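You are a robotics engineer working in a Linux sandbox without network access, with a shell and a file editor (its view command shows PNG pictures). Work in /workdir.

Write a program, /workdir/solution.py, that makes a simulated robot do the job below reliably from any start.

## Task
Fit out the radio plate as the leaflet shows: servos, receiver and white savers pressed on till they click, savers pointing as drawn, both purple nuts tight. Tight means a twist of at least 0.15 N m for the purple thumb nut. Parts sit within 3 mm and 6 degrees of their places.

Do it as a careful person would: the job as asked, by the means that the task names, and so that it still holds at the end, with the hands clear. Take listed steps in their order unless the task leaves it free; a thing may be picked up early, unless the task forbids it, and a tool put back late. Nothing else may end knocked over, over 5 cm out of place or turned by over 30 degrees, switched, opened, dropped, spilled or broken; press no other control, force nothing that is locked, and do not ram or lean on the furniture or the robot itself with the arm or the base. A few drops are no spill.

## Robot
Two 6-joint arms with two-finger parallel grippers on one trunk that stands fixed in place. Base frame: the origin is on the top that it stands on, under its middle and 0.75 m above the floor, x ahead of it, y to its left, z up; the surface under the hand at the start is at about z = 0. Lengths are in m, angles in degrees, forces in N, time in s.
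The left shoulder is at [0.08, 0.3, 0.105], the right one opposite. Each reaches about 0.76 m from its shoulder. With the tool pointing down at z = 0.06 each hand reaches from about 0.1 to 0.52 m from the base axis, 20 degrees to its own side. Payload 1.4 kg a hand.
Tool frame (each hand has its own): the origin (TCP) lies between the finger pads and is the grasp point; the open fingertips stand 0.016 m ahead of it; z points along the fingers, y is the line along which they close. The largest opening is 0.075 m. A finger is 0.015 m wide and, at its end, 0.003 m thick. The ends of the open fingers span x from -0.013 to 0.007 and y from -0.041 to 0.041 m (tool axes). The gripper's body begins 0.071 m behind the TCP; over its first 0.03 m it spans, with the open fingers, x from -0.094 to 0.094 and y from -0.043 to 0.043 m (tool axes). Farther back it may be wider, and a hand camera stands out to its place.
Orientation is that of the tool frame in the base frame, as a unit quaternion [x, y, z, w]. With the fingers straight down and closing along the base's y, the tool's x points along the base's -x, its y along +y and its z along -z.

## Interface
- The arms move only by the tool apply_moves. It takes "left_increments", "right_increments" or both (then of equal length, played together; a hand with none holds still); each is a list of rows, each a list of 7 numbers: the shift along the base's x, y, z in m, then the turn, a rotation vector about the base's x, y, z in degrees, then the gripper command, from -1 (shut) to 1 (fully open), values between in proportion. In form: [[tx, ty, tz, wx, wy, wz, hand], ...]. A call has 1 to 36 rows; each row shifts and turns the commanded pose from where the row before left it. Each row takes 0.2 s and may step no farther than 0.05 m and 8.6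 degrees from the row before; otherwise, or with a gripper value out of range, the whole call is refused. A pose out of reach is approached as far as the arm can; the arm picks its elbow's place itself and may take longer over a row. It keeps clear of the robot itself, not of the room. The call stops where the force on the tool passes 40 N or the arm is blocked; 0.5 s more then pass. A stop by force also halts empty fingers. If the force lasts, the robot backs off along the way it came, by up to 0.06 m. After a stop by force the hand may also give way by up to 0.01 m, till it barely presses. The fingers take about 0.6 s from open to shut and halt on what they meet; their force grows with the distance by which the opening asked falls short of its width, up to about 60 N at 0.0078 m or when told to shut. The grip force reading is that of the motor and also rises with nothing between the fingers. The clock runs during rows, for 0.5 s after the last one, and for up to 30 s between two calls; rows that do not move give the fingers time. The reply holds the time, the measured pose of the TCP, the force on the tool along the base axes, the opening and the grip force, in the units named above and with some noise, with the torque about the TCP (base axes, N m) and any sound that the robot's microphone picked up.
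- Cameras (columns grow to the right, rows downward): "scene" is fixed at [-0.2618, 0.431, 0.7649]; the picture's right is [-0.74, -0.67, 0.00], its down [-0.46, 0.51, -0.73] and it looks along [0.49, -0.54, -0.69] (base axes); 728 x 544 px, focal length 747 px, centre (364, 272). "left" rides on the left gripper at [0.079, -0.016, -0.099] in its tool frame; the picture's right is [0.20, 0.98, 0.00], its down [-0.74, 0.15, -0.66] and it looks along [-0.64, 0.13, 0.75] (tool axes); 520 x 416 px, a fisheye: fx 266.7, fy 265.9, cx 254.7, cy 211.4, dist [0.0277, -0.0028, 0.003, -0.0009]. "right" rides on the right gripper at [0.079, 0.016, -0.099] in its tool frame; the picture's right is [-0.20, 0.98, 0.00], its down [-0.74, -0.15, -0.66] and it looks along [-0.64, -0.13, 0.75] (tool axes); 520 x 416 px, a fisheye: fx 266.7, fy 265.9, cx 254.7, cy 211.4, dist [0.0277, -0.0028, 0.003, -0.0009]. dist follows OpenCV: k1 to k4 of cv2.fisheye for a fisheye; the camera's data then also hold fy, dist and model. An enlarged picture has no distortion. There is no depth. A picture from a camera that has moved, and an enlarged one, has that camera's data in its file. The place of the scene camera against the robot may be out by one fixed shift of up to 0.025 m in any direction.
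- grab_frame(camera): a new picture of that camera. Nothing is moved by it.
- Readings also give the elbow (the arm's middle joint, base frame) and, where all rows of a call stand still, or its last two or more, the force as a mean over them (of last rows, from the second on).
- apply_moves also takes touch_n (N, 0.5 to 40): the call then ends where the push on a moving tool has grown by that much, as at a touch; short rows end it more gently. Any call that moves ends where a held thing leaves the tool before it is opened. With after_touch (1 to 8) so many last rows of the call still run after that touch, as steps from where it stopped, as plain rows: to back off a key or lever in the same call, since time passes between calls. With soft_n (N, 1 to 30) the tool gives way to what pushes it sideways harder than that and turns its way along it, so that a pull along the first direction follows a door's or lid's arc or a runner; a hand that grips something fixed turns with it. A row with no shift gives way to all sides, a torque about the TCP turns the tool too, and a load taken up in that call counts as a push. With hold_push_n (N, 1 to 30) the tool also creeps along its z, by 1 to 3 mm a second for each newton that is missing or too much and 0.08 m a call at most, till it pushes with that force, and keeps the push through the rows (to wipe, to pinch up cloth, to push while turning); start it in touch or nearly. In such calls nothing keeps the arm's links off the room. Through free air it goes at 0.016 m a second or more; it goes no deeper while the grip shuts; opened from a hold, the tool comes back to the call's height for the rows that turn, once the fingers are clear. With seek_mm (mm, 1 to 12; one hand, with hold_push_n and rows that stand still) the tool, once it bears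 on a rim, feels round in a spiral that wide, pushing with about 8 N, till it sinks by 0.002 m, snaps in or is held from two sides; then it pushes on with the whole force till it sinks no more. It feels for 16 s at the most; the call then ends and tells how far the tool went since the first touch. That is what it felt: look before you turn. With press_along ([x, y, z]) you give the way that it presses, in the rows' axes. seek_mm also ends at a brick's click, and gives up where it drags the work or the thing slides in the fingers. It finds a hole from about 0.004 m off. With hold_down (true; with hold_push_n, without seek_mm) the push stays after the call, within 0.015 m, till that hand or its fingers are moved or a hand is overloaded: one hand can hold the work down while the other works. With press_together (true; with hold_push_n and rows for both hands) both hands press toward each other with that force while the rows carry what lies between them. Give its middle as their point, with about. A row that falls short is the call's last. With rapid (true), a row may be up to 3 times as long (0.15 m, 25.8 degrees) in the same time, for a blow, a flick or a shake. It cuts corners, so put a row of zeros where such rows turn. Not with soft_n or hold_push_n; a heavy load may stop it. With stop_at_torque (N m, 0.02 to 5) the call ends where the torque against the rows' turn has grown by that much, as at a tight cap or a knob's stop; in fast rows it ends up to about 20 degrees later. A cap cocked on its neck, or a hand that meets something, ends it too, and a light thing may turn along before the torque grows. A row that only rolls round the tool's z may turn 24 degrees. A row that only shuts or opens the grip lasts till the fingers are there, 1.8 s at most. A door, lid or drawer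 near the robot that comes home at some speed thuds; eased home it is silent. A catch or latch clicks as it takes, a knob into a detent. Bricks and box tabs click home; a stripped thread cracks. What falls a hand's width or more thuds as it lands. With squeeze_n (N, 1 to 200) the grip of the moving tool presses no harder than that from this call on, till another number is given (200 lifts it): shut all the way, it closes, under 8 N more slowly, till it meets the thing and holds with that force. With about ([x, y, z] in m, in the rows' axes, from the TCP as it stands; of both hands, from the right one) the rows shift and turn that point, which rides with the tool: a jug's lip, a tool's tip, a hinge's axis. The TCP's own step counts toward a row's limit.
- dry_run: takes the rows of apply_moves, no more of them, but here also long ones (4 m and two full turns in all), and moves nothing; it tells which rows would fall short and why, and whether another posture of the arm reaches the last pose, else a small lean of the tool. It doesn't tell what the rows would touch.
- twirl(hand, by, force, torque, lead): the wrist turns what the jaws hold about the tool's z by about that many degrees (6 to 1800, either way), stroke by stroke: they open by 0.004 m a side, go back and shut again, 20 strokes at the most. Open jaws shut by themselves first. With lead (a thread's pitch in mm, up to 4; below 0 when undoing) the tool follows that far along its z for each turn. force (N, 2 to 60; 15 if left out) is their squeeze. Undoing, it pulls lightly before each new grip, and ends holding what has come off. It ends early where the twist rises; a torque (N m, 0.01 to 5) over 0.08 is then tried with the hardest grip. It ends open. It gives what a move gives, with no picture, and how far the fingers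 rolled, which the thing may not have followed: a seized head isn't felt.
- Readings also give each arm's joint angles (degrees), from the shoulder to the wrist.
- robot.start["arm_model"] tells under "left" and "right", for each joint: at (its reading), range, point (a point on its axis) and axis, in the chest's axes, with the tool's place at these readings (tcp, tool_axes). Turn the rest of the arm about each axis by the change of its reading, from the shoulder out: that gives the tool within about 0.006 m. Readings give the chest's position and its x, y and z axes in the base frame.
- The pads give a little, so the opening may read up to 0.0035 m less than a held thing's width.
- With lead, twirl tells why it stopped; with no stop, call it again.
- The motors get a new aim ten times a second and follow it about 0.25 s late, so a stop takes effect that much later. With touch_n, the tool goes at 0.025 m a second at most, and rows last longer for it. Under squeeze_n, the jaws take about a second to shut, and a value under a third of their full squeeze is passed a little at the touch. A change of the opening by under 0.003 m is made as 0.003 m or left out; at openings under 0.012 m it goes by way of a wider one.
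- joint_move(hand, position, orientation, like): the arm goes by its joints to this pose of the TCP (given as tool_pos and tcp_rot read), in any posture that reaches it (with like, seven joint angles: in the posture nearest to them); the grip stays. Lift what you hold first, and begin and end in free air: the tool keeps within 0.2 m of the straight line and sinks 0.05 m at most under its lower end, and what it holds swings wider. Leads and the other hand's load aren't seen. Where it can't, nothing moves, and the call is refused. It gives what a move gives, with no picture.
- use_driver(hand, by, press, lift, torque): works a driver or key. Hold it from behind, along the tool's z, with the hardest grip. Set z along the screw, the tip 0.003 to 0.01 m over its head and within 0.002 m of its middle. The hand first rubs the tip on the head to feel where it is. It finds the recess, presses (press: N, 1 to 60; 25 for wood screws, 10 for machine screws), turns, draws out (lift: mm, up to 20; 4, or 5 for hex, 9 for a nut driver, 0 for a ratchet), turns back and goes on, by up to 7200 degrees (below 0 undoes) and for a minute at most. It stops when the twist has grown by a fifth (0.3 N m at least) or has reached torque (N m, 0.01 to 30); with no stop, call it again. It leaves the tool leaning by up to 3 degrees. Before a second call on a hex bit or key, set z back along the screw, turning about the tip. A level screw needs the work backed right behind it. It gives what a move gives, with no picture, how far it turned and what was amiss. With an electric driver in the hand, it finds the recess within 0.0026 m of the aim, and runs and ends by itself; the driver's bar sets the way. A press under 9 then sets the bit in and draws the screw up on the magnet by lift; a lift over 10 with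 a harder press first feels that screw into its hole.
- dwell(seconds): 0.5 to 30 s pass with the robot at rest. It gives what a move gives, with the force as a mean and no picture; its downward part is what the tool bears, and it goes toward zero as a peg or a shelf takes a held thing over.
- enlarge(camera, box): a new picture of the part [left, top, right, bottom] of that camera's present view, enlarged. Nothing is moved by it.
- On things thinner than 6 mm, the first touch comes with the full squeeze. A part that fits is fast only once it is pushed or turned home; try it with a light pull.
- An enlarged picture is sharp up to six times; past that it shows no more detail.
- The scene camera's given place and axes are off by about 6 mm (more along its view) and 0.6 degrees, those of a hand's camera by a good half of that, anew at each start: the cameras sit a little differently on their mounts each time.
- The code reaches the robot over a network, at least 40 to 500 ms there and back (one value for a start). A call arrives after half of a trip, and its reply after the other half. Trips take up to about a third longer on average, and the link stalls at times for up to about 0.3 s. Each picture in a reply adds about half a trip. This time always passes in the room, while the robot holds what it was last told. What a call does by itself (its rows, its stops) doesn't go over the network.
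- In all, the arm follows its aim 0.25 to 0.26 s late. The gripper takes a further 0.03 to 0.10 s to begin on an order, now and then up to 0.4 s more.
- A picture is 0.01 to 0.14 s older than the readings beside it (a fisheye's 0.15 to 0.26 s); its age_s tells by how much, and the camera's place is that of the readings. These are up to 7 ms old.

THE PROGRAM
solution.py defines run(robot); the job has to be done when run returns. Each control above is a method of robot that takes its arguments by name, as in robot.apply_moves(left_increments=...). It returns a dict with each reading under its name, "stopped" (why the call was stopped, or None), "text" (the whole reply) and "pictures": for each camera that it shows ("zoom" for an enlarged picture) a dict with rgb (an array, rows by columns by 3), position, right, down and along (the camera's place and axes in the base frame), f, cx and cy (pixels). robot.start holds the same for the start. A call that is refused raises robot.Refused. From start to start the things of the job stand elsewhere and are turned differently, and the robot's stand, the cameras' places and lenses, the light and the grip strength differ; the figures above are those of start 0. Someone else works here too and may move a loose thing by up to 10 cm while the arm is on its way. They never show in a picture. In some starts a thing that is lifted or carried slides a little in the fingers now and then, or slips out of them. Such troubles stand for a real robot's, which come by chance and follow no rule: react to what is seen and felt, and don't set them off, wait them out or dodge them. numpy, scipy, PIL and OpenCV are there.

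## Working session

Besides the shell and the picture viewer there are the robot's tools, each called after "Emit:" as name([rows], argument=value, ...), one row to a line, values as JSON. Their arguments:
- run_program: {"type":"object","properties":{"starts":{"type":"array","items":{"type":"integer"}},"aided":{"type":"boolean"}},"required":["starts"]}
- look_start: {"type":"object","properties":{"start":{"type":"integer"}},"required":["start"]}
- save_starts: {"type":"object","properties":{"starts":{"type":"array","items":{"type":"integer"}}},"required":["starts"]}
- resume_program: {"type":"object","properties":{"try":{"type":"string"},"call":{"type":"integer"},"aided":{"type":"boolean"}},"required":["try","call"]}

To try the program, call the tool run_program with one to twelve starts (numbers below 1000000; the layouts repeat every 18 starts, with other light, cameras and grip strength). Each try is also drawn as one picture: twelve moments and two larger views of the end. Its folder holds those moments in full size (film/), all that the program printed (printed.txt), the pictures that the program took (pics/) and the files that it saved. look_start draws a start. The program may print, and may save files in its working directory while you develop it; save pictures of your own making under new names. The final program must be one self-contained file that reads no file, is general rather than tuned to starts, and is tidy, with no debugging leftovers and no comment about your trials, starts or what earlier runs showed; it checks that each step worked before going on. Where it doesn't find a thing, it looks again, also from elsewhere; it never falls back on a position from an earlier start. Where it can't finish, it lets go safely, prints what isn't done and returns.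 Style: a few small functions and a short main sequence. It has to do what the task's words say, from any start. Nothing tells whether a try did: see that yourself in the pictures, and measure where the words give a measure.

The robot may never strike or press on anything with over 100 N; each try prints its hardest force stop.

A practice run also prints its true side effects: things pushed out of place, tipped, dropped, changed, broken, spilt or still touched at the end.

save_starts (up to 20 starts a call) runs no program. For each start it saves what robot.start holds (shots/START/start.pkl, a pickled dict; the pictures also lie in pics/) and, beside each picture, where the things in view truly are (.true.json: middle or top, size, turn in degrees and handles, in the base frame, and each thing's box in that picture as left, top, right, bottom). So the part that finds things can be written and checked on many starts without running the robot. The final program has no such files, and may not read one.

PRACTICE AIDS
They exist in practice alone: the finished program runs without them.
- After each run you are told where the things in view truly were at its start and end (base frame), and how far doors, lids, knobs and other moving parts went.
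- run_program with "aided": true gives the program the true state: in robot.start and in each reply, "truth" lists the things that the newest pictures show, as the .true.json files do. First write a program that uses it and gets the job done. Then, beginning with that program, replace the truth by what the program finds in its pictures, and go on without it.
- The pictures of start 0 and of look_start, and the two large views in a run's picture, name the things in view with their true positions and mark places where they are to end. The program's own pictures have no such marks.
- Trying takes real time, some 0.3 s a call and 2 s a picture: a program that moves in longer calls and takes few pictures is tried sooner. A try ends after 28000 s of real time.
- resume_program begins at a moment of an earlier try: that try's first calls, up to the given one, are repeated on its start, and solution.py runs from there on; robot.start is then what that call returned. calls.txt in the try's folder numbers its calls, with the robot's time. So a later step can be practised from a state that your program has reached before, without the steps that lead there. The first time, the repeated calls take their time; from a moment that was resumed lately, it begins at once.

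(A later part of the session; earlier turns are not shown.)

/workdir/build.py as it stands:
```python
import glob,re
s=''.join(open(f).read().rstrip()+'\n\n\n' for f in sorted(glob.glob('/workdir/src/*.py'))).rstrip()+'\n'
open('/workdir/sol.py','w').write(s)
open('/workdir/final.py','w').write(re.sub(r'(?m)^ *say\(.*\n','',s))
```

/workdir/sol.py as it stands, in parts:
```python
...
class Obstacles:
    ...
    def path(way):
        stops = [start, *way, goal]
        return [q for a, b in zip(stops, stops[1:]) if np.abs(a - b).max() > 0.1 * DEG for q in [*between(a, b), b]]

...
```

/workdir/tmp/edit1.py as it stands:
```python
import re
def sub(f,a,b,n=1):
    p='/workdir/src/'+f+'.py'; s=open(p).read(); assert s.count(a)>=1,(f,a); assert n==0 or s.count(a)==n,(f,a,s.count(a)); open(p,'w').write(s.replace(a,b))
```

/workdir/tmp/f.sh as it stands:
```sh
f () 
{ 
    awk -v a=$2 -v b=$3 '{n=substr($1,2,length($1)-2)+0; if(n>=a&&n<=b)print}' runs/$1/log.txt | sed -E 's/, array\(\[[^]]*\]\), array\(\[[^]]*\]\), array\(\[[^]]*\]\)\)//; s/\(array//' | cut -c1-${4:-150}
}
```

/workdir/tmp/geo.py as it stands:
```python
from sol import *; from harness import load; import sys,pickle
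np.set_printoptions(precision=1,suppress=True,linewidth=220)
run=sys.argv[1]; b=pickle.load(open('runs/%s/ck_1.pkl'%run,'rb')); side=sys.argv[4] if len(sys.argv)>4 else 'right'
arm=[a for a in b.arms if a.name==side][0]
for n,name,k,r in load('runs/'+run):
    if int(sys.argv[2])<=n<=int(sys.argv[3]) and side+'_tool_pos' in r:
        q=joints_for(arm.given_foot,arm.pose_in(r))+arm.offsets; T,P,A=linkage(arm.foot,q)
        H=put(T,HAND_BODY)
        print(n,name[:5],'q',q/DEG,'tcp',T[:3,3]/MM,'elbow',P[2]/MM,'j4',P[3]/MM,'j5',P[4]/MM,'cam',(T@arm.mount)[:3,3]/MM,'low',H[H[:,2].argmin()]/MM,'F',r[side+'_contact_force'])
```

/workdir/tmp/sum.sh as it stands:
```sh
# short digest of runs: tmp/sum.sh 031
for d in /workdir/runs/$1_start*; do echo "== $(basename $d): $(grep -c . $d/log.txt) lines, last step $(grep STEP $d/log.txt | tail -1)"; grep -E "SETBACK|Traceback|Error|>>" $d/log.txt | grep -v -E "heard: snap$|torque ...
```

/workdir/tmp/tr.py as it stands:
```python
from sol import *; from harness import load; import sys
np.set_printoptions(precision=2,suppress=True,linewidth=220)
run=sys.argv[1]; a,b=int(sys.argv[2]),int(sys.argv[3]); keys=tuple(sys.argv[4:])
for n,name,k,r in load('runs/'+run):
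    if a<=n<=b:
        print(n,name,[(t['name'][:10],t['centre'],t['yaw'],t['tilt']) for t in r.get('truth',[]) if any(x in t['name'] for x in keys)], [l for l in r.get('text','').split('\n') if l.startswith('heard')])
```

Emit:
run_program(starts=[206,208,209,214,219,220,223,225,229,231,221,224], aided=true)

```text
start 206: the program ran to its end; ended at 1438 s after 760 calls; force stops 0; side effects: none; picture: runs/041_start206/film.png
truly, at the start (base frame, m): radio plate middle [0.348, -0.185, 0.045], turned 82.0 degrees; orange battery pack middle [0.164, -0.349, 0.015], turned -145.0 degrees; yellow battery bar middle [0.188, -0.531, 0.004], turned -100.0 degrees; blue servo middle [0.336, -0.376, 0.01], turned 18.0 degrees; white servo saver middle [0.428, -0.325, 0.006], turned 67.0 degrees; red servo middle [0.461, -0.187, 0.01], turned 59.0 degrees; white servo saver middle [0.245, -0.164, 0.006], turned 92.0 degrees; green receiver middle [0.458, -0.572, 0.009], turned 74.0 degrees; purple thumb nut middle [0.364, -0.588, 0.008], turned -172.0 degrees; purple thumb nut middle [0.481, -0.409, 0.008], turned -31.0 degrees; camshaft middle [0.45, 0.27, 0.019], turned -90.0 degrees; engine crankcase middle [0.345, 0.27, 0.07], turned -90.0 degrees; crankshaft middle [0.487, 0.269, 0.025], turned -90.0 degrees; wooden shaft rest middle [0.47, 0.27, 0.015], turned -90.0 degrees; intake trumpet middle [0.405, 0.125, 0.021], turned -90.0 degrees; brass thumb nut middle [0.47, 0.11, 0.008], turned -90.0 degrees
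truly, at the end (base frame, m): radio plate middle [0.348, -0.185, 0.045], turned 82.0 degrees; orange battery pack middle [0.357, -0.119, 0.057], turned -98.0 degrees; yellow battery bar middle [0.357, -0.119, 0.076], turned -99.0 degrees; blue servo middle [0.337, -0.258, 0.038], turned 82.0 degrees; white servo saver middle [0.355, -0.261, 0.062], turned 82.0 degrees; red servo middle [0.343, -0.214, 0.038], turned 82.0 degrees; white servo saver middle [0.362, -0.217, 0.062], turned 82.0 degrees; green receiver middle [0.35, -0.171, 0.052], turned 82.0 degrees; purple thumb nut middle [0.392, -0.125, 0.087], turned -124.0 degrees; purple thumb nut middle [0.323, -0.114, 0.087], turned -27.0 degrees; camshaft middle [0.45, 0.27, 0.019], turned -90.0 degrees; engine crankcase middle [0.345, 0.27, 0.07], turned -90.0 degrees; crankshaft middle [0.487, 0.269, 0.025], turned -90.0 degrees; wooden shaft rest middle [0.47, 0.27, 0.015], turned -90.0 degrees; intake trumpet middle [0.405, 0.125, 0.021], turned -90.0 degrees; cam cover middle [0.47, 0.48, 0.012], turned -90.0 degrees
Setback with the steering servo: it does not lie as it did.
The radio plate is fitted out.

start 208: the program ran to its end; ended at 1510 s after 694 calls; force stops 0; side effects: none; picture: runs/041_start208/film.png
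truly, at the start (base frame, m): radio plate middle [0.204, -0.16, 0.045], turned 8.0 degrees; orange battery pack middle [0.186, -0.293, 0.015], turned 47.0 degrees; yellow battery bar middle [0.288, -0.328, 0.004], turned -81.0 degrees; blue servo middle [0.266, 0.081, 0.01], turned -37.0 degrees; white servo saver middle [0.45, -0.173, 0.006], turned -172.0 degrees; red servo middle [0.37, 0.096, 0.01], turned -111.0 degrees; white servo saver middle [0.337, -0.124, 0.006], turned 10.0 degrees; green receiver middle [0.291, -0.045, 0.009], turned 0.0 degrees; purple thumb nut middle [0.397, -0.19, 0.008], turned -174.0 degrees; purple thumb nut middle [0.342, -0.248, 0.008], turned -151.0 degrees; intake trumpet middle [0.409, 0.273, 0.021], turned -90.0 degrees; intake trumpet middle [0.405, 0.325, 0.021], turned -90.0 degrees; intake trumpet middle [0.405, 0.221, 0.021], turned -90.0 degrees; brass thumb nut middle [0.47, 0.31, 0.008], turned -90.0 degrees; cylinder head middle [0.324, 0.25, 0.017], turned -90.0 degrees; brass thumb nut middle [0.47, 0.245, 0.008], turned -90.0 degrees
truly, at the end (base frame, m): radio plate middle [0.204, -0.161, 0.045], turned 8.0 degrees; orange battery pack middle [0.27, -0.152, 0.057], turned -172.0 degrees; yellow battery bar middle [0.27, -0.152, 0.076], turned 8.0 degrees; blue servo middle [0.131, -0.172, 0.038], turned 8.0 degrees; white servo saver middle [0.177, -0.183, 0.062], turned 8.0 degrees; red servo middle [0.174, -0.165, 0.038], turned 9.0 degrees; white servo saver middle [0.133, -0.19, 0.062], turned 8.0 degrees; green receiver middle [0.218, -0.159, 0.052], turned 9.0 degrees; purple thumb nut middle [0.274, -0.186, 0.087], turned 162.0 degrees; purple thumb nut middle [0.264, -0.117, 0.087], turned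 39.0 degrees; cylinder head middle [0.324, 0.25, 0.017], turned -90.0 degrees; intake trumpet middle [0.405, 0.221, 0.021], turned -90.0 degrees; intake trumpet middle [0.409, 0.169, 0.021], turned -90.0 degrees; brass thumb nut middle [0.47, 0.31, 0.008], turned -90.0 degrees; brass thumb nut middle [0.47, 0.245, 0.008], turned -90.0 degrees; radio plate leaflet middle [0.618, -0.167, 0.133], turned -82.0 degrees
The radio plate is fitted out.

start 209: the program ran to its end; ended at 1742 s after 789 calls; force stops 0; side effects: none; picture: runs/041_start209/film.png
truly, at the start (base frame, m): radio plate middle [0.254, -0.073, 0.045], turned -94.0 degrees; orange battery pack middle [0.352, -0.278, 0.015], turned 15.0 degrees; yellow battery bar middle [0.181, -0.223, 0.004], turned -60.0 degrees; blue servo middle [0.225, 0.177, 0.01], turned -145.0 degrees; white servo saver middle [0.163, -0.021, 0.006], turned 148.0 degrees; red servo middle [0.382, -0.015, 0.01], turned 115.0 degrees; white servo saver middle [0.397, 0.045, 0.006], turned -74.0 degrees; green receiver middle [0.463, 0.214, 0.009], turned -150.0 degrees; purple thumb nut middle [0.285, -0.225, 0.008], turned 158.0 degrees; purple thumb nut middle [0.405, -0.089, 0.008], turned 50.0 degrees; intake trumpet middle [0.355, 0.271, 0.021], turned -90.0 degrees; intake trumpet middle [0.359, 0.323, 0.021], turned -90.0 degrees; brass thumb nut middle [0.42, 0.295, 0.008], turned -90.0 degrees; intake trumpet middle [0.359, 0.219, 0.021], turned -90.0 degrees; brass thumb nut middle [0.42, 0.36, 0.008], turned -90.0 degrees; intake trumpet middle [0.355, 0.375, 0.021], turned -90.0 degrees
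truly, at the end (base frame, m): radio plate middle [0.254, -0.073, 0.045], turned -95.0 degrees; orange battery pack middle [0.249, -0.138, 0.057], turned -95.0 degrees; yellow battery bar middle [0.249, -0.138, 0.076], turned 85.0 degrees; blue servo middle [0.26, 0.001, 0.038], turned -94.0 degrees; white servo saver middle [0.242, 0.002, 0.062], turned -95.0 degrees; red servo middle [0.257, -0.043, 0.038], turned -95.0 degrees; white servo saver middle [0.238, -0.042, 0.062], turned -94.0 degrees; green receiver middle [0.253, -0.087, 0.052], turned -94.0 degrees; purple thumb nut middle [0.284, -0.142, 0.087], turned -58.0 degrees; purple thumb nut middle [0.214, -0.136, 0.087], turned 176.0 degrees; intake trumpet middle [0.355, 0.271, 0.021], turned -90.0 degrees; intake trumpet middle [0.359, 0.323, 0.021], turned -90.0 degrees; cylinder head middle [0.274, 0.3, 0.017], turned -90.0 degrees; intake trumpet middle [0.355, 0.375, 0.021], turned -90.0 degrees; intake trumpet middle [0.359, 0.219, 0.021], turned -90.0 degrees; brass thumb nut middle [0.42, 0.295, 0.008], turned -90.0 degrees
The radio plate is fitted out.

start 214: the program ran to its end; ended at 1888 s after 747 calls; force stops 0; side effects: none; picture: runs/041_start214/film.png
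truly, at the start (base frame, m): radio plate middle [0.194, -0.059, 0.045], turned -177.0 degrees; orange battery pack middle [0.166, -0.201, 0.015], turned -144.0 degrees; yellow battery bar middle [0.318, -0.276, 0.004], turned -99.0 degrees; blue servo middle [0.239, 0.132, 0.01], turned -56.0 degrees; white servo saver middle [0.329, 0.02, 0.006], turned -110.0 degrees; red servo middle [0.394, 0.064, 0.01], turned 108.0 degrees; white servo saver middle [0.344, -0.063, 0.006], turned 65.0 degrees; green receiver middle [0.336, -0.194, 0.009], turned -84.0 degrees; purple thumb nut middle [0.354, 0.179, 0.008], turned -180.0 degrees; purple thumb nut middle [0.182, -0.284, 0.008], turned 120.0 degrees; intake trumpet middle [0.355, 0.271, 0.021], turned -90.0 degrees; intake trumpet middle [0.359, 0.323, 0.021], turned -90.0 degrees; brass thumb nut middle [0.42, 0.295, 0.008], turned -90.0 degrees; brass thumb nut middle [0.42, 0.36, 0.008], turned -90.0 degrees; intake trumpet middle [0.359, 0.219, 0.021], turned -90.0 degrees; intake trumpet middle [0.355, 0.375, 0.021], turned -90.0 degrees
truly, at the end (base frame, m): radio plate middle [0.193, -0.059, 0.045], turned -177.0 degrees; orange battery pack middle [0.127, -0.063, 0.057], turned 3.0 degrees; yellow battery bar middle [0.128, -0.063, 0.076], turned 3.0 degrees; blue servo middle [0.267, -0.056, 0.038], turned -177.0 degrees; white servo saver middle [0.266, -0.037, 0.062], turned -178.0 degrees; red servo middle [0.223, -0.058, 0.038], turned -177.0 degrees; white servo saver middle [0.222, -0.04, 0.062], turned -177.0 degrees; green receiver middle [0.179, -0.06, 0.052], turned -177.0 degrees; purple thumb nut middle [0.129, -0.098, 0.087], turned -94.0 degrees; purple thumb nut middle [0.125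, -0.028, 0.087], turned 27.0 degrees; intake trumpet middle [0.359, 0.323, 0.021], turned -90.0 degrees; cylinder head middle [0.274, 0.3, 0.017], turned -90.0 degrees; intake trumpet middle [0.355, 0.375, 0.021], turned -90.0 degrees; intake trumpet middle [0.359, 0.219, 0.021], turned -90.0 degrees; brass thumb nut middle [0.42, 0.36, 0.008], turned -90.0 degrees; engine crankcase middle [0.295, 0.52, 0.07], turned -90.0 degrees
The radio plate is fitted out.

start 219: the program ran to its end; ended at 2094 s after 884 calls; force stops 0; side effects: none; picture: runs/041_start219/film.png
truly, at the start (base frame, m): radio plate middle [0.255, -0.189, 0.045], turned -111.0 degrees; orange battery pack middle [0.307, 0.003, 0.015], turned -93.0 degrees; yellow battery bar middle [0.285, -0.35, 0.004], turned -63.0 degrees; blue servo middle [0.417, -0.019, 0.01], turned 112.0 degrees; white servo saver middle [0.408, -0.158, 0.006], turned -132.0 degrees; red servo middle [0.111, 0.03, 0.01], turned -134.0 degrees; white servo saver middle [0.428, 0.047, 0.006], turned 0.0 degrees; green receiver middle [0.482, -0.001, 0.009], turned -126.0 degrees; purple thumb nut middle [0.425, -0.296, 0.008], turned 162.0 degrees; purple thumb nut middle [0.209, -0.366, 0.008], turned 155.0 degrees; intake trumpet middle [0.409, 0.273, 0.021], turned -90.0 degrees; intake trumpet middle [0.405, 0.325, 0.021], turned -90.0 degrees; intake trumpet middle [0.405, 0.221, 0.021], turned -90.0 degrees; brass thumb nut middle [0.47, 0.31, 0.008], turned -90.0 degrees; cylinder head middle [0.324, 0.25, 0.017], turned -90.0 degrees; brass thumb nut middle [0.47, 0.245, 0.008], turned -90.0 degrees
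truly, at the end (base frame, m): radio plate middle [0.255, -0.19, 0.045], turned -111.0 degrees; orange battery pack middle [0.231, -0.251, 0.057], turned -111.0 degrees; yellow battery bar middle [0.231, -0.251, 0.076], turned -112.0 degrees; blue servo middle [0.281, -0.121, 0.038], turned -112.0 degrees; white servo saver middle [0.248, -0.155, 0.062], turned -111.0 degrees; red servo middle [0.266, -0.162, 0.038], turned -111.0 degrees; white servo saver middle [0.264, -0.114, 0.062], turned -111.0 degrees; green receiver middle [0.25, -0.203, 0.052], turned -111.0 degrees; purple thumb nut middle [0.264, -0.264, 0.087], turned 135.0 degrees; purple thumb nut middle [0.198, -0.239, 0.087], turned -130.0 degrees; cylinder head middle [0.324, 0.25, 0.017], turned -90.0 degrees; intake trumpet middle [0.409, 0.273, 0.021], turned -90.0 degrees; intake trumpet middle [0.405, 0.221, 0.021], turned -90.0 degrees; intake trumpet middle [0.409, 0.169, 0.021], turned -90.0 degrees; brass thumb nut middle [0.47, 0.31, 0.008], turned -90.0 degrees; engine crankcase middle [0.345, 0.47, 0.07], turned -90.0 degrees
Setback with the receiver: something is in the way.
Setback with the steering saver: the grasp missed.
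The radio plate is fitted out.

start 220: the program ran to its end; ended at 1626 s after 755 calls; force stops 0; side effects: none; picture: runs/041_start220/film.png
truly, at the start (base frame, m): radio plate middle [0.209, -0.138, 0.045], turned 1.0 degrees; orange battery pack middle [0.409, -0.134, 0.015], turned 153.0 degrees; yellow battery bar middle [0.224, -0.33, 0.004], turned -97.0 degrees; blue servo middle [0.11, -0.006, 0.01], turned -34.0 degrees; white servo saver middle [0.444, 0.062, 0.006], turned 45.0 degrees; red servo middle [0.556, 0.098, 0.01], turned 126.0 degrees; white servo saver middle [0.342, -0.001, 0.006], turned 134.0 degrees; green receiver middle [0.351, -0.261, 0.009], turned -67.0 degrees; purple thumb nut middle [0.466, -0.113, 0.008], turned -86.0 degrees; purple thumb nut middle [0.368, -0.195, 0.008], turned 74.0 degrees; intake trumpet middle [0.409, 0.273, 0.021], turned -90.0 degrees; intake trumpet middle [0.405, 0.325, 0.021], turned -90.0 degrees; intake trumpet middle [0.405, 0.221, 0.021], turned -90.0 degrees; brass thumb nut middle [0.47, 0.31, 0.008], turned -90.0 degrees; cylinder head middle [0.324, 0.25, 0.017], turned -90.0 degrees; brass thumb nut middle [0.47, 0.245, 0.008], turned -90.0 degrees
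truly, at the end (base frame, m): radio plate middle [0.209, -0.139, 0.045], turned 0.0 degrees; orange battery pack middle [0.275, -0.139, 0.057], turned -180.0 degrees; yellow battery bar middle [0.275, -0.139, 0.076], turned 0.0 degrees; blue servo middle [0.135, -0.139, 0.038], turned 0.0 degrees; white servo saver middle [0.179, -0.157, 0.062], turned 1.0 degrees; red servo middle [0.179, -0.139, 0.038], turned 0.0 degrees; white servo saver middle [0.135, -0.158, 0.062], turned 0.0 degrees; green receiver middle [0.223, -0.139, 0.052], turned 0.0 degrees; purple thumb nut middle [0.275, -0.103, 0.087], turned -113.0 degrees; purple thumb nut middle [0.276, -0.173, 0.087], turned -108.0 degrees; cylinder head middle [0.324, 0.25, 0.017], turned -90.0 degrees; intake trumpet middle [0.405, 0.325, 0.021], turned -90.0 degrees; intake trumpet middle [0.409, 0.273, 0.021], turned -90.0 degrees; intake trumpet middle [0.405, 0.221, 0.021], turned -90.0 degrees; intake trumpet middle [0.409, 0.169, 0.021], turned -90.0 degrees; brass thumb nut middle [0.47, 0.31, 0.008], turned -90.0 degrees
Setback with the speed servo: it does not lie as it did.
Setback with the speed servo: it is not in the fingers as it should be.
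Setback with the speed servo: it does not lie as it did.
Setback with the speed saver: a move was cut short.
The radio plate is fitted out.

start 223: the program ran to its end; ended at 1939 s after 758 calls; force stops 0; side effects: none; picture: runs/041_start223/film.png
truly, at the start (base frame, m): radio plate middle [0.25, -0.103, 0.045], turned -140.0 degrees; orange battery pack middle [0.373, -0.255, 0.015], turned -46.0 degrees; yellow battery bar middle [0.201, -0.351, 0.004], turned -103.0 degrees; blue servo middle [0.453, -0.249, 0.01], turned 63.0 degrees; white servo saver middle [0.39, -0.089, 0.006], turned -15.0 degrees; red servo middle [0.37, 0.071, 0.01], turned -157.0 degrees; white servo saver middle [0.305, 0.069, 0.006], turned -76.0 degrees; green receiver middle [0.464, -0.072, 0.009], turned 169.0 degrees; purple thumb nut middle [0.232, -0.284, 0.008], turned -56.0 degrees; purple thumb nut middle [0.432, 0.002, 0.008], turned -25.0 degrees; intake trumpet middle [0.409, 0.273, 0.021], turned -90.0 degrees; intake trumpet middle [0.405, 0.325, 0.021], turned -90.0 degrees; intake trumpet middle [0.405, 0.221, 0.021], turned -90.0 degrees; brass thumb nut middle [0.47, 0.31, 0.008], turned -90.0 degrees; cylinder head middle [0.324, 0.25, 0.017], turned -90.0 degrees; brass thumb nut middle [0.47, 0.245, 0.008], turned -90.0 degrees
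truly, at the end (base frame, m): radio plate middle [0.25, -0.103, 0.045], turned -140.0 degrees; orange battery pack middle [0.2, -0.146, 0.057], turned 40.0 degrees; yellow battery bar middle [0.2, -0.145, 0.076], turned -140.0 degrees; blue servo middle [0.307, -0.055, 0.038], turned -140.0 degrees; white servo saver middle [0.262, -0.07, 0.062], turned -141.0 degrees; red servo middle [0.273, -0.084, 0.038], turned -141.0 degrees; white servo saver middle [0.295, -0.041, 0.062], turned -140.0 degrees; green receiver middle [0.24, -0.112, 0.052], turned -140.0 degrees; purple thumb nut middle [0.177, -0.119, 0.087], turned 157.0 degrees; purple thumb nut middle [0.222, -0.173, 0.087], turned 26.0 degrees; cylinder head middle [0.324, 0.25, 0.017], turned -90.0 degrees; intake trumpet middle [0.405, 0.221, 0.021], turned -90.0 degrees; intake trumpet middle [0.409, 0.169, 0.021], turned -90.0 degrees; brass thumb nut middle [0.47, 0.31, 0.008], turned -90.0 degrees; brass thumb nut middle [0.47, 0.245, 0.008], turned -90.0 degrees; radio plate leaflet middle [0.635, -0.157, 0.133], turned -87.0 degrees
The radio plate is fitted out.

start 225: the program ran to its end; ended at 1608 s after 761 calls; force stops 0; side effects: none; picture: runs/041_start225/film.png
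truly, at the start (base frame, m): radio plate middle [0.321, -0.248, 0.045], turned 177.0 degrees; orange battery pack middle [0.468, -0.401, 0.015], turned -6.0 degrees; yellow battery bar middle [0.364, -0.362, 0.004], turned -114.0 degrees; blue servo middle [0.092, -0.091, 0.01], turned -25.0 degrees; white servo saver middle [0.498, -0.144, 0.006], turned -166.0 degrees; red servo middle [0.504, 0.067, 0.01], turned 0.0 degrees; white servo saver middle [0.414, -0.041, 0.006], turned 81.0 degrees; green receiver middle [0.427, -0.127, 0.009], turned -101.0 degrees; purple thumb nut middle [0.503, -0.274, 0.008], turned -144.0 degrees; purple thumb nut middle [0.397, -0.473, 0.008], turned 168.0 degrees; intake trumpet middle [0.405, 0.225, 0.021], turned -90.0 degrees; camshaft middle [0.45, 0.37, 0.019], turned -90.0 degrees; engine crankcase middle [0.345, 0.37, 0.07], turned -90.0 degrees; crankshaft middle [0.487, 0.369, 0.025], turned -90.0 degrees; brass thumb nut middle [0.47, 0.21, 0.008], turned -90.0 degrees; intake trumpet middle [0.409, 0.173, 0.021], turned -90.0 degrees
truly, at the end (base frame, m): radio plate middle [0.321, -0.248, 0.045], turned 177.0 degrees; orange battery pack middle [0.255, -0.244, 0.057], turned 177.0 degrees; yellow battery bar middle [0.255, -0.244, 0.076], turned -3.0 degrees; blue servo middle [0.394, -0.252, 0.038], turned 176.0 degrees; white servo saver middle [0.352, -0.231, 0.062], turned 176.0 degrees; red servo middle [0.35, -0.25, 0.038], turned 176.0 degrees; white servo saver middle [0.396, -0.234, 0.062], turned 177.0 degrees; green receiver middle [0.307, -0.247, 0.052], turned 177.0 degrees; purple thumb nut middle [0.253, -0.279, 0.087], turned -167.0 degrees; purple thumb nut middle [0.257, -0.209, 0.087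], turned -107.0 degrees; engine crankcase middle [0.345, 0.37, 0.07], turned -90.0 degrees; intake trumpet middle [0.405, 0.225, 0.021], turned -90.0 degrees; camshaft middle [0.45, 0.37, 0.019], turned -90.0 degrees; intake trumpet middle [0.409, 0.173, 0.021], turned -90.0 degrees; cylinder head middle [0.324, 0.15, 0.017], turned -90.0 degrees; crankshaft middle [0.487, 0.369, 0.025], turned -90.0 degrees
Setback with the steering servo: a move was cut short.
Setback with the steering servo: it does not lie as it did.
Setback with the receiver: it does not lie as it did.
The radio plate is fitted out.

start 229: the program ran to its end; ended at 1501 s after 694 calls; force stops 0; side effects: none; picture: runs/041_start229/film.png
truly, at the start (base frame, m): radio plate middle [0.183, -0.081, 0.045], turned -175.0 degrees; orange battery pack middle [0.412, -0.244, 0.015], turned -64.0 degrees; yellow battery bar middle [0.437, -0.307, 0.004], turned -102.0 degrees; blue servo middle [0.494, -0.035, 0.01], turned -65.0 degrees; white servo saver middle [0.282, -0.266, 0.006], turned -49.0 degrees; red servo middle [0.379, 0.055, 0.01], turned -75.0 degrees; white servo saver middle [0.345, -0.059, 0.006], turned 172.0 degrees; green receiver middle [0.472, -0.182, 0.009], turned 110.0 degrees; purple thumb nut middle [0.497, -0.254, 0.008], turned 112.0 degrees; purple thumb nut middle [0.347, -0.175, 0.008], turned -1.0 degrees; intake trumpet middle [0.409, 0.273, 0.021], turned -90.0 degrees; intake trumpet middle [0.405, 0.325, 0.021], turned -90.0 degrees; intake trumpet middle [0.405, 0.221, 0.021], turned -90.0 degrees; brass thumb nut middle [0.47, 0.31, 0.008], turned -90.0 degrees; cylinder head middle [0.324, 0.25, 0.017], turned -90.0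 degrees; brass thumb nut middle [0.47, 0.245, 0.008], turned -90.0 degrees
truly, at the end (base frame, m): radio plate middle [0.182, -0.082, 0.045], turned -174.0 degrees; orange battery pack middle [0.117, -0.089, 0.057], turned 6.0 degrees; yellow battery bar middle [0.116, -0.09, 0.076], turned 6.0 degrees; blue servo middle [0.255, -0.075, 0.038], turned -174.0 degrees; white servo saver middle [0.21, -0.061, 0.062], turned -174.0 degrees; red servo middle [0.212, -0.079, 0.038], turned -175.0 degrees; white servo saver middle [0.253, -0.056, 0.062], turned -174.0 degrees; green receiver middle [0.168, -0.084, 0.052], turned -174.0 degrees; purple thumb nut middle [0.112, -0.054, 0.087], turned -134.0 degrees; purple thumb nut middle [0.12, -0.124, 0.087], turned 41.0 degrees; intake trumpet middle [0.409, 0.273, 0.021], turned -90.0 degrees; intake trumpet middle [0.405, 0.325, 0.021], turned -90.0 degrees; intake trumpet middle [0.405, 0.221, 0.021], turned -90.0 degrees; brass thumb nut middle [0.47, 0.31, 0.008], turned -90.0 degrees; cylinder head middle [0.324, 0.25, 0.017], turned -90.0 degrees; brass thumb nut middle [0.47, 0.245, 0.008], turned -90.0 degrees
The radio plate is fitted out.

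start 231: the program ran to its end; ended at 1949 s after 902 calls; force stops 2, the hardest at 43 N; side effects: none; picture: runs/041_start231/film.png
truly, at the start (base frame, m): radio plate middle [0.334, -0.134, 0.045], turned -90.0 degrees; orange battery pack middle [0.142, -0.228, 0.015], turned 155.0 degrees; yellow battery bar middle [0.229, -0.369, 0.004], turned -103.0 degrees; blue servo middle [0.431, 0.076, 0.01], turned 29.0 degrees; white servo saver middle [0.421, -0.271, 0.006], turned 35.0 degrees; red servo middle [0.228, -0.184, 0.01], turned -81.0 degrees; white servo saver middle [0.494, -0.18, 0.006], turned 170.0 degrees; green receiver middle [0.176, 0.001, 0.009], turned 4.0 degrees; purple thumb nut middle [0.436, -0.003, 0.008], turned -59.0 degrees; purple thumb nut middle [0.402, -0.345, 0.008], turned -117.0 degrees; intake trumpet middle [0.409, 0.273, 0.021], turned -90.0 degrees; intake trumpet middle [0.405, 0.325, 0.021], turned -90.0 degrees; intake trumpet middle [0.405, 0.221, 0.021], turned -90.0 degrees; brass thumb nut middle [0.47, 0.31, 0.008], turned -90.0 degrees; cylinder head middle [0.324, 0.25, 0.017], turned -90.0 degrees; brass thumb nut middle [0.47, 0.245, 0.008], turned -90.0 degrees
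truly, at the end (base frame, m): radio plate middle [0.329, -0.137, 0.045], turned -94.0 degrees; orange battery pack middle [0.325, -0.202, 0.057], turned -94.0 degrees; yellow battery bar middle [0.325, -0.203, 0.076], turned -94.0 degrees; blue servo middle [0.334, -0.063, 0.038], turned -94.0 degrees; white servo saver middle [0.313, -0.105, 0.062], turned -93.0 degrees; red servo middle [0.331, -0.107, 0.038], turned -94.0 degrees; white servo saver middle [0.316, -0.062, 0.062], turned -93.0 degrees; green receiver middle [0.328, -0.151, 0.052], turned -94.0 degrees; purple thumb nut middle [0.36, -0.205, 0.087], turned -22.0 degrees; purple thumb nut middle [0.29, -0.2, 0.087], turned -49.0 degrees; intake trumpet middle [0.409, 0.273, 0.021], turned -90.0 degrees; intake trumpet middle [0.405, 0.325, 0.021], turned -90.0 degrees; intake trumpet middle [0.405, 0.221, 0.021], turned -90.0 degrees; brass thumb nut middle [0.47, 0.31, 0.008], turned -90.0 degrees; cylinder head middle [0.324, 0.25, 0.017], turned -90.0 degrees; brass thumb nut middle [0.47, 0.245, 0.008], turned -90.0 degrees
Setback with the steering servo: a move was cut short.
Setback with the battery: a move was cut short.
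Setback with the battery bar: it does not lie as it did.
Setback with the first nut: a move was cut short.
Setback with the first nut: the plate is not where it was.
The radio plate is fitted out.

start 221: the program ran to its end; ended at 1969 s after 758 calls; force stops 0; side effects: none; picture: runs/041_start221/film.png
truly, at the start (base frame, m): radio plate middle [0.36, -0.178, 0.045], turned -7.0 degrees; orange battery pack middle [0.259, 0.005, 0.015], turned 75.0 degrees; yellow battery bar middle [0.269, -0.325, 0.004], turned -80.0 degrees; blue servo middle [0.155, -0.254, 0.01], turned 55.0 degrees; white servo saver middle [0.508, 0.143, 0.006], turned -149.0 degrees; red servo middle [0.164, 0.027, 0.01], turned -117.0 degrees; white servo saver middle [0.269, 0.067, 0.006], turned -15.0 degrees; green receiver middle [0.412, 0.06, 0.009], turned 144.0 degrees; purple thumb nut middle [0.357, -0.321, 0.008], turned 139.0 degrees; purple thumb nut middle [0.381, -0.079, 0.008], turned -14.0 degrees; intake trumpet middle [0.355, 0.271, 0.021], turned -90.0 degrees; intake trumpet middle [0.359, 0.323, 0.021], turned -90.0 degrees; brass thumb nut middle [0.42, 0.295, 0.008], turned -90.0 degrees; intake trumpet middle [0.359, 0.219, 0.021], turned -90.0 degrees; brass thumb nut middle [0.42, 0.36, 0.008], turned -90.0 degrees; intake trumpet middle [0.355, 0.375, 0.021], turned -90.0 degrees
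truly, at the end (base frame, m): radio plate middle [0.36, -0.179, 0.045], turned -7.0 degrees; orange battery pack middle [0.425, -0.187, 0.057], turned -7.0 degrees; yellow battery bar middle [0.426, -0.186, 0.076], turned 173.0 degrees; blue servo middle [0.287, -0.17, 0.038], turned -7.0 degrees; white servo saver middle [0.328, -0.193, 0.062], turned -7.0 degrees; red servo middle [0.33, -0.175, 0.038], turned -7.0 degrees; white servo saver middle [0.284, -0.188, 0.062], turned -7.0 degrees; green receiver middle [0.374, -0.18, 0.052], turned -7.0 degrees; purple thumb nut middle [0.422, -0.221, 0.087], turned -159.0 degrees; purple thumb nut middle [0.43, -0.152, 0.087], turned -33.0 degrees; intake trumpet middle [0.355, 0.271, 0.021], turned -90.0 degrees; intake trumpet middle [0.359, 0.323, 0.021], turned -90.0 degrees; cylinder head middle [0.274, 0.3, 0.017], turned -90.0 degrees; intake trumpet middle [0.355, 0.375, 0.021], turned -90.0 degrees; intake trumpet middle [0.359, 0.219, 0.021], turned -90.0 degrees; brass thumb nut middle [0.42, 0.295, 0.008], turned -90.0 degrees
Setback with the steering servo: it does not lie as it did.
Setback with the speed saver: the grasp missed.
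The radio plate is fitted out.

start 224: the program ran to its end; ended at 1514 s after 678 calls; force stops 0; side effects: none; picture: runs/041_start224/film.png
truly, at the start (base frame, m): radio plate middle [0.348, -0.185, 0.045], turned 82.0 degrees; orange battery pack middle [0.164, -0.349, 0.015], turned -145.0 degrees; yellow battery bar middle [0.188, -0.531, 0.004], turned -100.0 degrees; blue servo middle [0.336, -0.376, 0.01], turned 18.0 degrees; white servo saver middle [0.428, -0.325, 0.006], turned 67.0 degrees; red servo middle [0.461, -0.187, 0.01], turned 59.0 degrees; white servo saver middle [0.245, -0.164, 0.006], turned 92.0 degrees; green receiver middle [0.458, -0.572, 0.009], turned 74.0 degrees; purple thumb nut middle [0.364, -0.588, 0.008], turned -172.0 degrees; purple thumb nut middle [0.481, -0.409, 0.008], turned -31.0 degrees; camshaft middle [0.45, 0.27, 0.019], turned -90.0 degrees; engine crankcase middle [0.345, 0.27, 0.07], turned -90.0 degrees; crankshaft middle [0.487, 0.269, 0.025], turned -90.0 degrees; wooden shaft rest middle [0.47, 0.27, 0.015], turned -90.0 degrees; intake trumpet middle [0.405, 0.125, 0.021], turned -90.0 degrees; brass thumb nut middle [0.47, 0.11, 0.008], turned -90.0 degrees
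truly, at the end (base frame, m): radio plate middle [0.347, -0.185, 0.045], turned 82.0 degrees; orange battery pack middle [0.356, -0.119, 0.057], turned -98.0 degrees; yellow battery bar middle [0.357, -0.119, 0.076], turned -99.0 degrees; blue servo middle [0.337, -0.258, 0.038], turned 82.0 degrees; white servo saver middle [0.361, -0.217, 0.062], turned 82.0 degrees; red servo middle [0.343, -0.215, 0.038], turned 82.0 degrees; white servo saver middle [0.355, -0.261, 0.062], turned 82.0 degrees; green receiver middle [0.349, -0.171, 0.052], turned 82.0 degrees; purple thumb nut middle [0.391, -0.125, 0.087], turned -103.0 degrees; purple thumb nut middle [0.322, -0.115, 0.087], turned -38.0 degrees; camshaft middle [0.45, 0.27, 0.019], turned -90.0 degrees; engine crankcase middle [0.345, 0.27, 0.07], turned -90.0 degrees; crankshaft middle [0.487, 0.269, 0.025], turned -90.0 degrees; wooden shaft rest middle [0.47, 0.27, 0.015], turned -90.0 degrees; intake trumpet middle [0.405, 0.125, 0.021], turned -90.0 degrees; cam cover middle [0.47, 0.48, 0.012], turned -90.0 degrees
Setback with the steering servo: it does not lie as it did.
Setback with the speed servo: it does not lie as it did.
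Setback with the battery: it does not lie as it did.
Setback with the speed saver: it is not in the fingers as it should be.
The radio plate is fitted out.
```

```bash
cd /workdir; cp -r src tmp/src_v7; bash tmp/sum.sh 041 170 14; grep -h " placed" runs/041*/log.txt | awk '{print $NF}' | sort -n | tail -5
```

```text
== 041_start206: 473 lines, last step [722] STEP 11 t 1364.8
[113] SETBACK it does not lie as it did
[113] SETBACK it does not lie as it did
== 041_start208: 413 lines, last step [663] STEP 11 t 1441.5
== 041_start209: 433 lines, last step [690] STEP 11 t 1547.5
== 041_start214: 402 lines, last step [713] STEP 11 t 1803.9
== 041_start219: 478 lines, last step [850] STEP 11 t 2020.4
[328] SETBACK something is in the way
[328] SETBACK something is in the way
[782] SETBACK the grasp missed
[782] SETBACK the grasp missed
== 041_start220: 421 lines, last step [711] STEP 11 t 1516.8
[143] SETBACK it does not lie as it did
[143] SETBACK it does not lie as it did
[193]   >>  stopped in row 7 (right hand): the held thing left the tool
[195] SETBACK it is not in the fingers as it should be
[195] SETBACK it is not in the fingers as it should be
[203] SETBACK it does not lie as it did
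[203] SETBACK it does not lie as it did
[357]   >>  stopped in row 4 (right hand): the held thing left the tool
[715] SETBACK a move was cut short
[715] SETBACK a move was cut short
== 041_start221: 430 lines, last step [692] STEP 11 t 1793.8
[44]   >>  the right forearm leant on something, up to 10 N
[45] SETBACK it does not lie as it did
[45] SETBACK it does not lie as it did
[46]   >>  the right forearm leant on something, up to 7 N
[47]   >> joint_move the right forearm leant on something, up to 5 N
[701] SETBACK the grasp missed
[701] SETBACK the grasp missed
== 041_start223: 431 lines, last step [722] STEP 11 t 1843.0
== 041_start224: 396 lines, last step [630] STEP 11 t 1407.2
[43] SETBACK it does not lie as it did
[43] SETBACK it does not lie as it did
[109] SETBACK it does not lie as it did
[109] SETBACK it does not lie as it did
[194] SETBACK it does not lie as it did
[194] SETBACK it does not lie as it did
[639] SETBACK it is not in the fingers as it should be
[639] SETBACK it is not in the fingers as it should be
== 041_start225: 449 lines, last step [722] STEP 11 t 1532.5
[74]   >>  stopped in row 11 (right hand): the held thing left the tool
[75] SETBACK a move was cut short
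[75] SETBACK a move was cut short
[83] SETBACK it does not lie as it did
[83] SETBACK it does not lie as it did
[227] SETBACK it does not lie as it did
[227] SETBACK it does not lie as it did
== 041_start229: 415 lines, last step [663] STEP 11 t 1436.7
== 041_start231: 518 lines, last step [871] STEP 11 t 1886.1
[67]   >>  stopped in row 35 (right hand): the force on the tool passed its limit at 43 N (the readings are from after the stop)
[68] SETBACK a move was cut short
[68] SETBACK a move was cut short
[185]   >>  stopped in row 20 (right hand): the force on the tool passed its limit at 40 N (the readings are from after the stop)
[186] SETBACK a move was cut short
[186] SETBACK a move was cut short
[241] SETBACK it does not lie as it did
[241] SETBACK it does not lie as it did
[438]   >>  stopped in row 10 (right hand): the held thing left the tool
[439] SETBACK a move was cut short
[439] SETBACK a move was cut short
[455] SETBACK the plate is not where it was
[455] SETBACK the plate is not where it was
1.5832700468485632
1.6694805931143635
1.7570534807560807
1.9197778845218856
2.629962846019268
```

```bash
cd /workdir; ./py - <<'E'
import sys; sys.path.insert(0,'tmp')
from edit1 import sub
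sub('k_main',"            say('SETBACK', setback)\n            say('SETBACK', setback)\n","            say('SETBACK', setback)\n")
E
python3 build.py; . tmp/f.sh; f 041_start231 36 80 | uniq; ./py tmp/geo.py 041_start231 60 68 | cut -c1-220; ./py tmp/tr.py 041_start231 60 70 blue radio | cut -c1-200;  f 041_start231 175 200 | uniq; ./py tmp/geo.py 041_start231 180 186 | cut -c1-220; ./py tmp/tr.py 041_start231 180 188 orange radio | cut -c1-200
```

```text
[38] identify yellow bar [473.  313.4  10. ] 0.33/268
[39] identify yellow bar [473.6 249.   10. ] 0.23/268
[39] identify score 0.33/268 yellow bar 4.9s
[42] identify yellow bar [ 235.1 -371.2   10. ] 0.46/267
[42] identify score 0.46/267 yellow bar 2.2s
[45] identify yellow bar [ 219.7 -355.6   10. ] 0.39/268
[45] identify score 0.39/268 yellow bar 2.3s
[49] identify yellow bar [477.  248.4  10. ] 0.27/268
[49] identify score 0.27/268 yellow bar 2.2s
[51] identify yellow bar [ 235.6 -364.6   10. ] 0.32/268
[51] identify score 0.32/268 yellow bar 1.3s
[54] identify yellow bar [ 249.9 -373.9   10. ] 0.43/174
[54] identify score 0.43/174 yellow bar 1.9s
[56] identify yellow bar [ 235.6 -364.6   10. ] 0.78/268
[56] identify score 0.78/268 yellow bar 1.7s
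[56] CHECKPOINT 1
[56] FOUND blue servo [ 4.4  3.4 -0.1] yaw 69
[56] FOUND red servo [ 5.6  1.3 -0. ] yaw 69
[56] FOUND green receiver [ 4.   1.  -0.4] yaw 0
[56] FOUND orange battery [ 4.8  0.4 -0.6] yaw 0
[56] FOUND yellow bar [ 6.7  0.4 -0.1] yaw -179
[56] FOUND purple nut [ 5.   2.6 -0.5] yaw 57
[56] FOUND purple nut [ 7.2  2.  -0.5] yaw 116
[56] FOUND white saver [ 5.8  2.5 -0.4] yaw 0
[56] FOUND white saver [ 6.8  2.3 -0.4] yaw 0
[56] STEP 2 t 79.9
[57] PLAN blue servo right -45 [0. 0.] [ 160. -100.    0.]
[59] loose blue servo 0.78 0.78 [-0. -0.  0. -0. -0.  0.]
[59] see_loose score 0.78/375 [438.9  81.9  12.9] 3.5s
[66] see_held score 0.73/336 [ 0.9 -0.1  0.6  0.4 -0.9 -0.5] 1.5s
[67]   >> apply_moves stopped in row 35 (right hand): the force on the tool passed its limit at 43 N (the readings are from after the stop); the comma
[68] SETBACK a move was cut short
[74] see_held score 0.70/336 [ 0.2 -0.1 -0.1  0.1  0.2  0.2] 1.3s
[80] PLAN blue servo right -12 [0. 0.] None
60 apply q [ 34.4  44.4  67.5  43.9  50.4 -55.6] tcp [442.4  64.9  40.6] elbow [ 222.6 -180.   291.8] j4 [428.7 -39.  256.2] j5 [453.7 -21.8 188.7] cam [441.1 -68.9  49.8] low [433.3 -75.2  35.1] F [0.0, -0.2, 1.1]
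61 apply q [ 34.5  44.6  67.5  43.8  50.5 -55.6] tcp [441.5  65.6  38.5] elbow [ 222.8 -179.2  291.1] j4 [428.4 -37.8 254.5] j5 [453.3 -20.6 186.9] cam [440.4 -68.1  48.2] low [432.5 -74.5  33.5] F [0.2, -1.1, 1.6]
62 apply q [ 34.4  45.2  67.1  44.1  50.4 -55.8] tcp [442.1  65.1  35.6] elbow [ 224.6 -178.4  289.2] j4 [430.4 -37.4 252. ] j5 [454.8 -20.6 184.2] cam [441.2 -68.6  45.7] low [433.2 -75.   31.1] F [0.7, -0.2, 1.7]
63 apply q [ 34.5  45.8  69.2  41.5  50.4 -55.7] tcp [441.2  65.3  21.4] elbow [ 226.1 -177.1  287.2] j4 [430.1 -37.  237.8] j5 [454.4 -20.3 170. ] cam [440.4 -68.3  31.5] low [432.4 -74.8  17. ] F [0.3, -0.8, 1.9]
64 apply q [ 34.5  46.   68.9  41.8  50.3 -55.9] tcp [441.2  65.4  21.1] elbow [ 226.6 -176.7  286.6] j4 [430.5 -36.6 237.7] j5 [454.7 -20.  169.8] cam [440.8 -68.2  31.4] low [492.2 -65.4  16.8] F [0.7, 0.0, 3.8]
65 apply q [ 34.7  45.6  64.   48.2  50.7 -55.7] tcp [438.9  64.7  44.1] elbow [ 225.1 -177.   288. ] j4 [431.5 -34.3 262.5] j5 [454.6 -18.4 193.9] cam [438.5 -68.8  56.6] low [489.6 -66.3  41.2] F [0.8, 0.4, -2.8]
67 apply q [ 19.7   1.3 118.5  57.1  57.2  49. ] tcp [ 249.3 -100.   100.2] elbow [  78.1 -286.8  367.1] j4 [ 306.3 -204.9  297.4] j5 [ 310.1 -203.5  223.5] cam [ 200.7 -105.   225.1] low [ 316.7 -206.4  107. ] F [-1.9, 
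68 joint q [ 19.7   1.3 118.5  56.9  57.2  48.8] tcp [249.8 -99.9 100.5] elbow [  77.9 -286.9  367.1] j4 [ 306.1 -204.9  297.7] j5 [ 310.2 -203.5  223.9] cam [ 200.6 -105.2  225.1] low [ 317.4 -206.2  107.5] F [-1.1, -0.
60 apply_moves [('radio plat', [0.334, -0.134, 0.045], -90.0, 0), ('blue servo', [0.431, 0.076, 0.01], 29.0, 90)] []
61 apply_moves [('radio plat', [0.334, -0.134, 0.045], -90.0, 0), ('blue servo', [0.431, 0.076, 0.01], 29.0, 90)] []
62 apply_moves [('radio plat', [0.334, -0.134, 0.045], -90.0, 0), ('blue servo', [0.431, 0.076, 0.01], 29.0, 90)] []
63 apply_moves [('radio plat', [0.334, -0.134, 0.045], -90.0, 0), ('blue servo', [0.431, 0.076, 0.01], 29.0, 90)] []
64 apply_moves [('radio plat', [0.334, -0.134, 0.045], -90.0, 0), ('blue servo', [0.431, 0.076, 0.01], 175.0, 90)] []
65 apply_moves [('radio plat', [0.334, -0.134, 0.045], -90.0, 0), ('blue servo', [0.429, 0.076, 0.031], 47.0, 89)] []
66 enlarge [('radio plat', [0.334, -0.134, 0.045], -90.0, 0), ('blue servo', [0.429, 0.076, 0.031], 47.0, 89)] []
67 apply_moves [('radio plat', [0.334, -0.134, 0.045], -90.0, 0), ('blue servo', [0.246, -0.096, 0.083], -42.0, 31)] []
68 joint_move [('radio plat', [0.334, -0.134, 0.045], -90.0, 0), ('blue servo', [0.245, -0.097, 0.083], -42.0, 31)] []
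69 joint_move [('radio plat', [0.334, -0.134, 0.045], -90.0, 0), ('blue servo', [0.245, -0.097, 0.083], -42.0, 31)] []
70 apply_moves [('radio plat', [0.334, -0.134, 0.045], -90.0, 0), ('blue servo', [0.245, -0.097, 0.113], -42.0, 31)] []
[175] see_held score 0.75/193 [ 0.2  0.1 -0.3  0.1  0.2  0.1] 1.5s
[176] see_plate score 0.70/301 ([-0.4,  0. , -0.5, -0.1,  0.3,  0. ]) 1.6s
[176] OFF green re [-0.1  0.3  8.6 -0.2 -0.  -0.1] F [0.2, -0.9, 2.3] de 0.0
[178] see_held score 0.73/144 [ 0.  -0.1 -0.   0.3 -0.3  0. ] 1.3s
[179] see_plate score 0.71/286 ([-0.3,  0. , -0.6, -0.1,  0.2,  0. ]) 2.1s
[179] OFF green re [-0.  -0.3  1.7 -0.1 -0.4 -0.2] F [1.6, -1.0, 5.1] de 0.0
[181]   >> apply_moves heard: snap
[181] press 12 [ 0.4 -0.1 -0.8 -0.  -0.  -0. ] [-0.1, -1.9, 6.1]
[183] CHECKPOINT 4
[183] STEP 5 t 354.3
[184] PLAN orange battery right 30 [0. 0.] [160. -80.   0.]
[185]   >> apply_moves stopped in row 20 (right hand): the force on the tool passed its limit at 40 N (the readings are from after the stop); the comm
[186] SETBACK a move was cut short
[192] PLAN orange battery right 24 [0. 0.] [160. -80.   0.]
[194] loose orange battery 0.79 0.81 [ 0.   0.   0.1 -0.  -0.  -0. ]
[194] see_loose score 0.81/169 [ 143.8 -223.8   15.8] 1.4s
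[200] see_held score 0.72/129 [-0.6  0.1 -0.3 -0.9 -0.2  0. ] 2.5s
180 apply q [25.1 21.6 91.  68.5 91.2 25.6] tcp [ 338.7 -145.3   70.1] elbow [ 159.6 -246.1  348.7] j4 [ 385.4 -140.5  310. ] j5 [ 384.1 -141.1  236. ] cam [ 253.7 -120.5  170.8] low [433.8 -99.3 139.1] F [3.5, 0.9, 7.5]
181 apply q [25.  21.7 91.1 68.4 91.2 25.6] tcp [ 339.2 -145.4   69.3] elbow [ 160.  -246.   348.5] j4 [ 385.8 -140.6  309.2] j5 [ 384.5 -141.2  235.2] cam [ 254.2 -120.6  170. ] low [434.2 -99.4 138.3] F [-0.1, -1.9, 6.
182 apply q [25.2 22.1 91.3 68.1 91.4 25.8] tcp [ 338.7 -144.9   66.2] elbow [ 161.4 -244.9  347.8] j4 [ 386.4 -139.   305.8] j5 [ 384.7 -139.8  231.8] cam [ 254.1 -119.5  167. ] low [434.  -98.5 134.5] F [0.5, 0.2, 1.4]
183 apply q [25.2 21.3 84.9 75.6 91.4 26. ] tcp [ 337.5 -145.3   99. ] elbow [ 158.6 -246.3  349.1] j4 [ 386.7 -139.1  338.3] j5 [ 384.5 -140.1  264.4] cam [ 253.6 -119.4  200.3] low [433.4 -99.2 166.7] F [1.0, 0.0, -2.2
185 apply q [  8.5   0.8 122.6  72.9  78.3  24.7] tcp [ 201.7 -221.3   69.7] elbow [  77.1 -292.1  367.1] j4 [ 312.  -257.   282.2] j5 [ 291.4 -260.   211.2] cam [ 161.3 -193.2  194.4] low [ 293.4 -301.5  102.2] F [-1.3,
186 joint q [  8.5   0.8 122.6  72.9  78.2  24.7] tcp [ 201.8 -221.    69.8] elbow [  77.  -292.1  367.1] j4 [ 312.  -257.   282.3] j5 [ 291.5 -260.   211.3] cam [ 161.4 -193.2  194.5] low [ 293.5 -301.3  102.2] F [0.1, 
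180 apply_moves [('radio plat', [0.334, -0.134, 0.045], -90.0, 0), ('orange bat', [0.142, -0.228, 0.015], 155.0, 0)] []
181 apply_moves [('radio plat', [0.334, -0.134, 0.045], -90.0, 0), ('orange bat', [0.142, -0.228, 0.015], 155.0, 0)] ['heard: snap']
182 apply_moves [('radio plat', [0.334, -0.134, 0.045], -90.0, 0), ('orange bat', [0.142, -0.228, 0.015], 155.0, 0)] []
183 apply_moves [('radio plat', [0.334, -0.134, 0.045], -90.0, 0), ('orange bat', [0.142, -0.228, 0.015], 155.0, 0)] []
184 grab_frame [('radio plat', [0.334, -0.134, 0.045], -90.0, 0), ('orange bat', [0.142, -0.228, 0.015], 155.0, 0)] []
185 apply_moves [('radio plat', [0.334, -0.134, 0.045], -90.0, 0), ('orange bat', [0.142, -0.228, 0.015], 155.0, 0)] []
186 joint_move [('radio plat', [0.334, -0.134, 0.045], -90.0, 0), ('orange bat', [0.142, -0.228, 0.015], 155.0, 0)] []
187 apply_moves [('radio plat', [0.334, -0.134, 0.045], -90.0, 0), ('orange bat', [0.142, -0.228, 0.015], 155.0, 0)] []
188 joint_move [('radio plat', [0.334, -0.134, 0.045], -90.0, 0), ('orange bat', [0.142, -0.228, 0.015], 155.0, 0)] []
```

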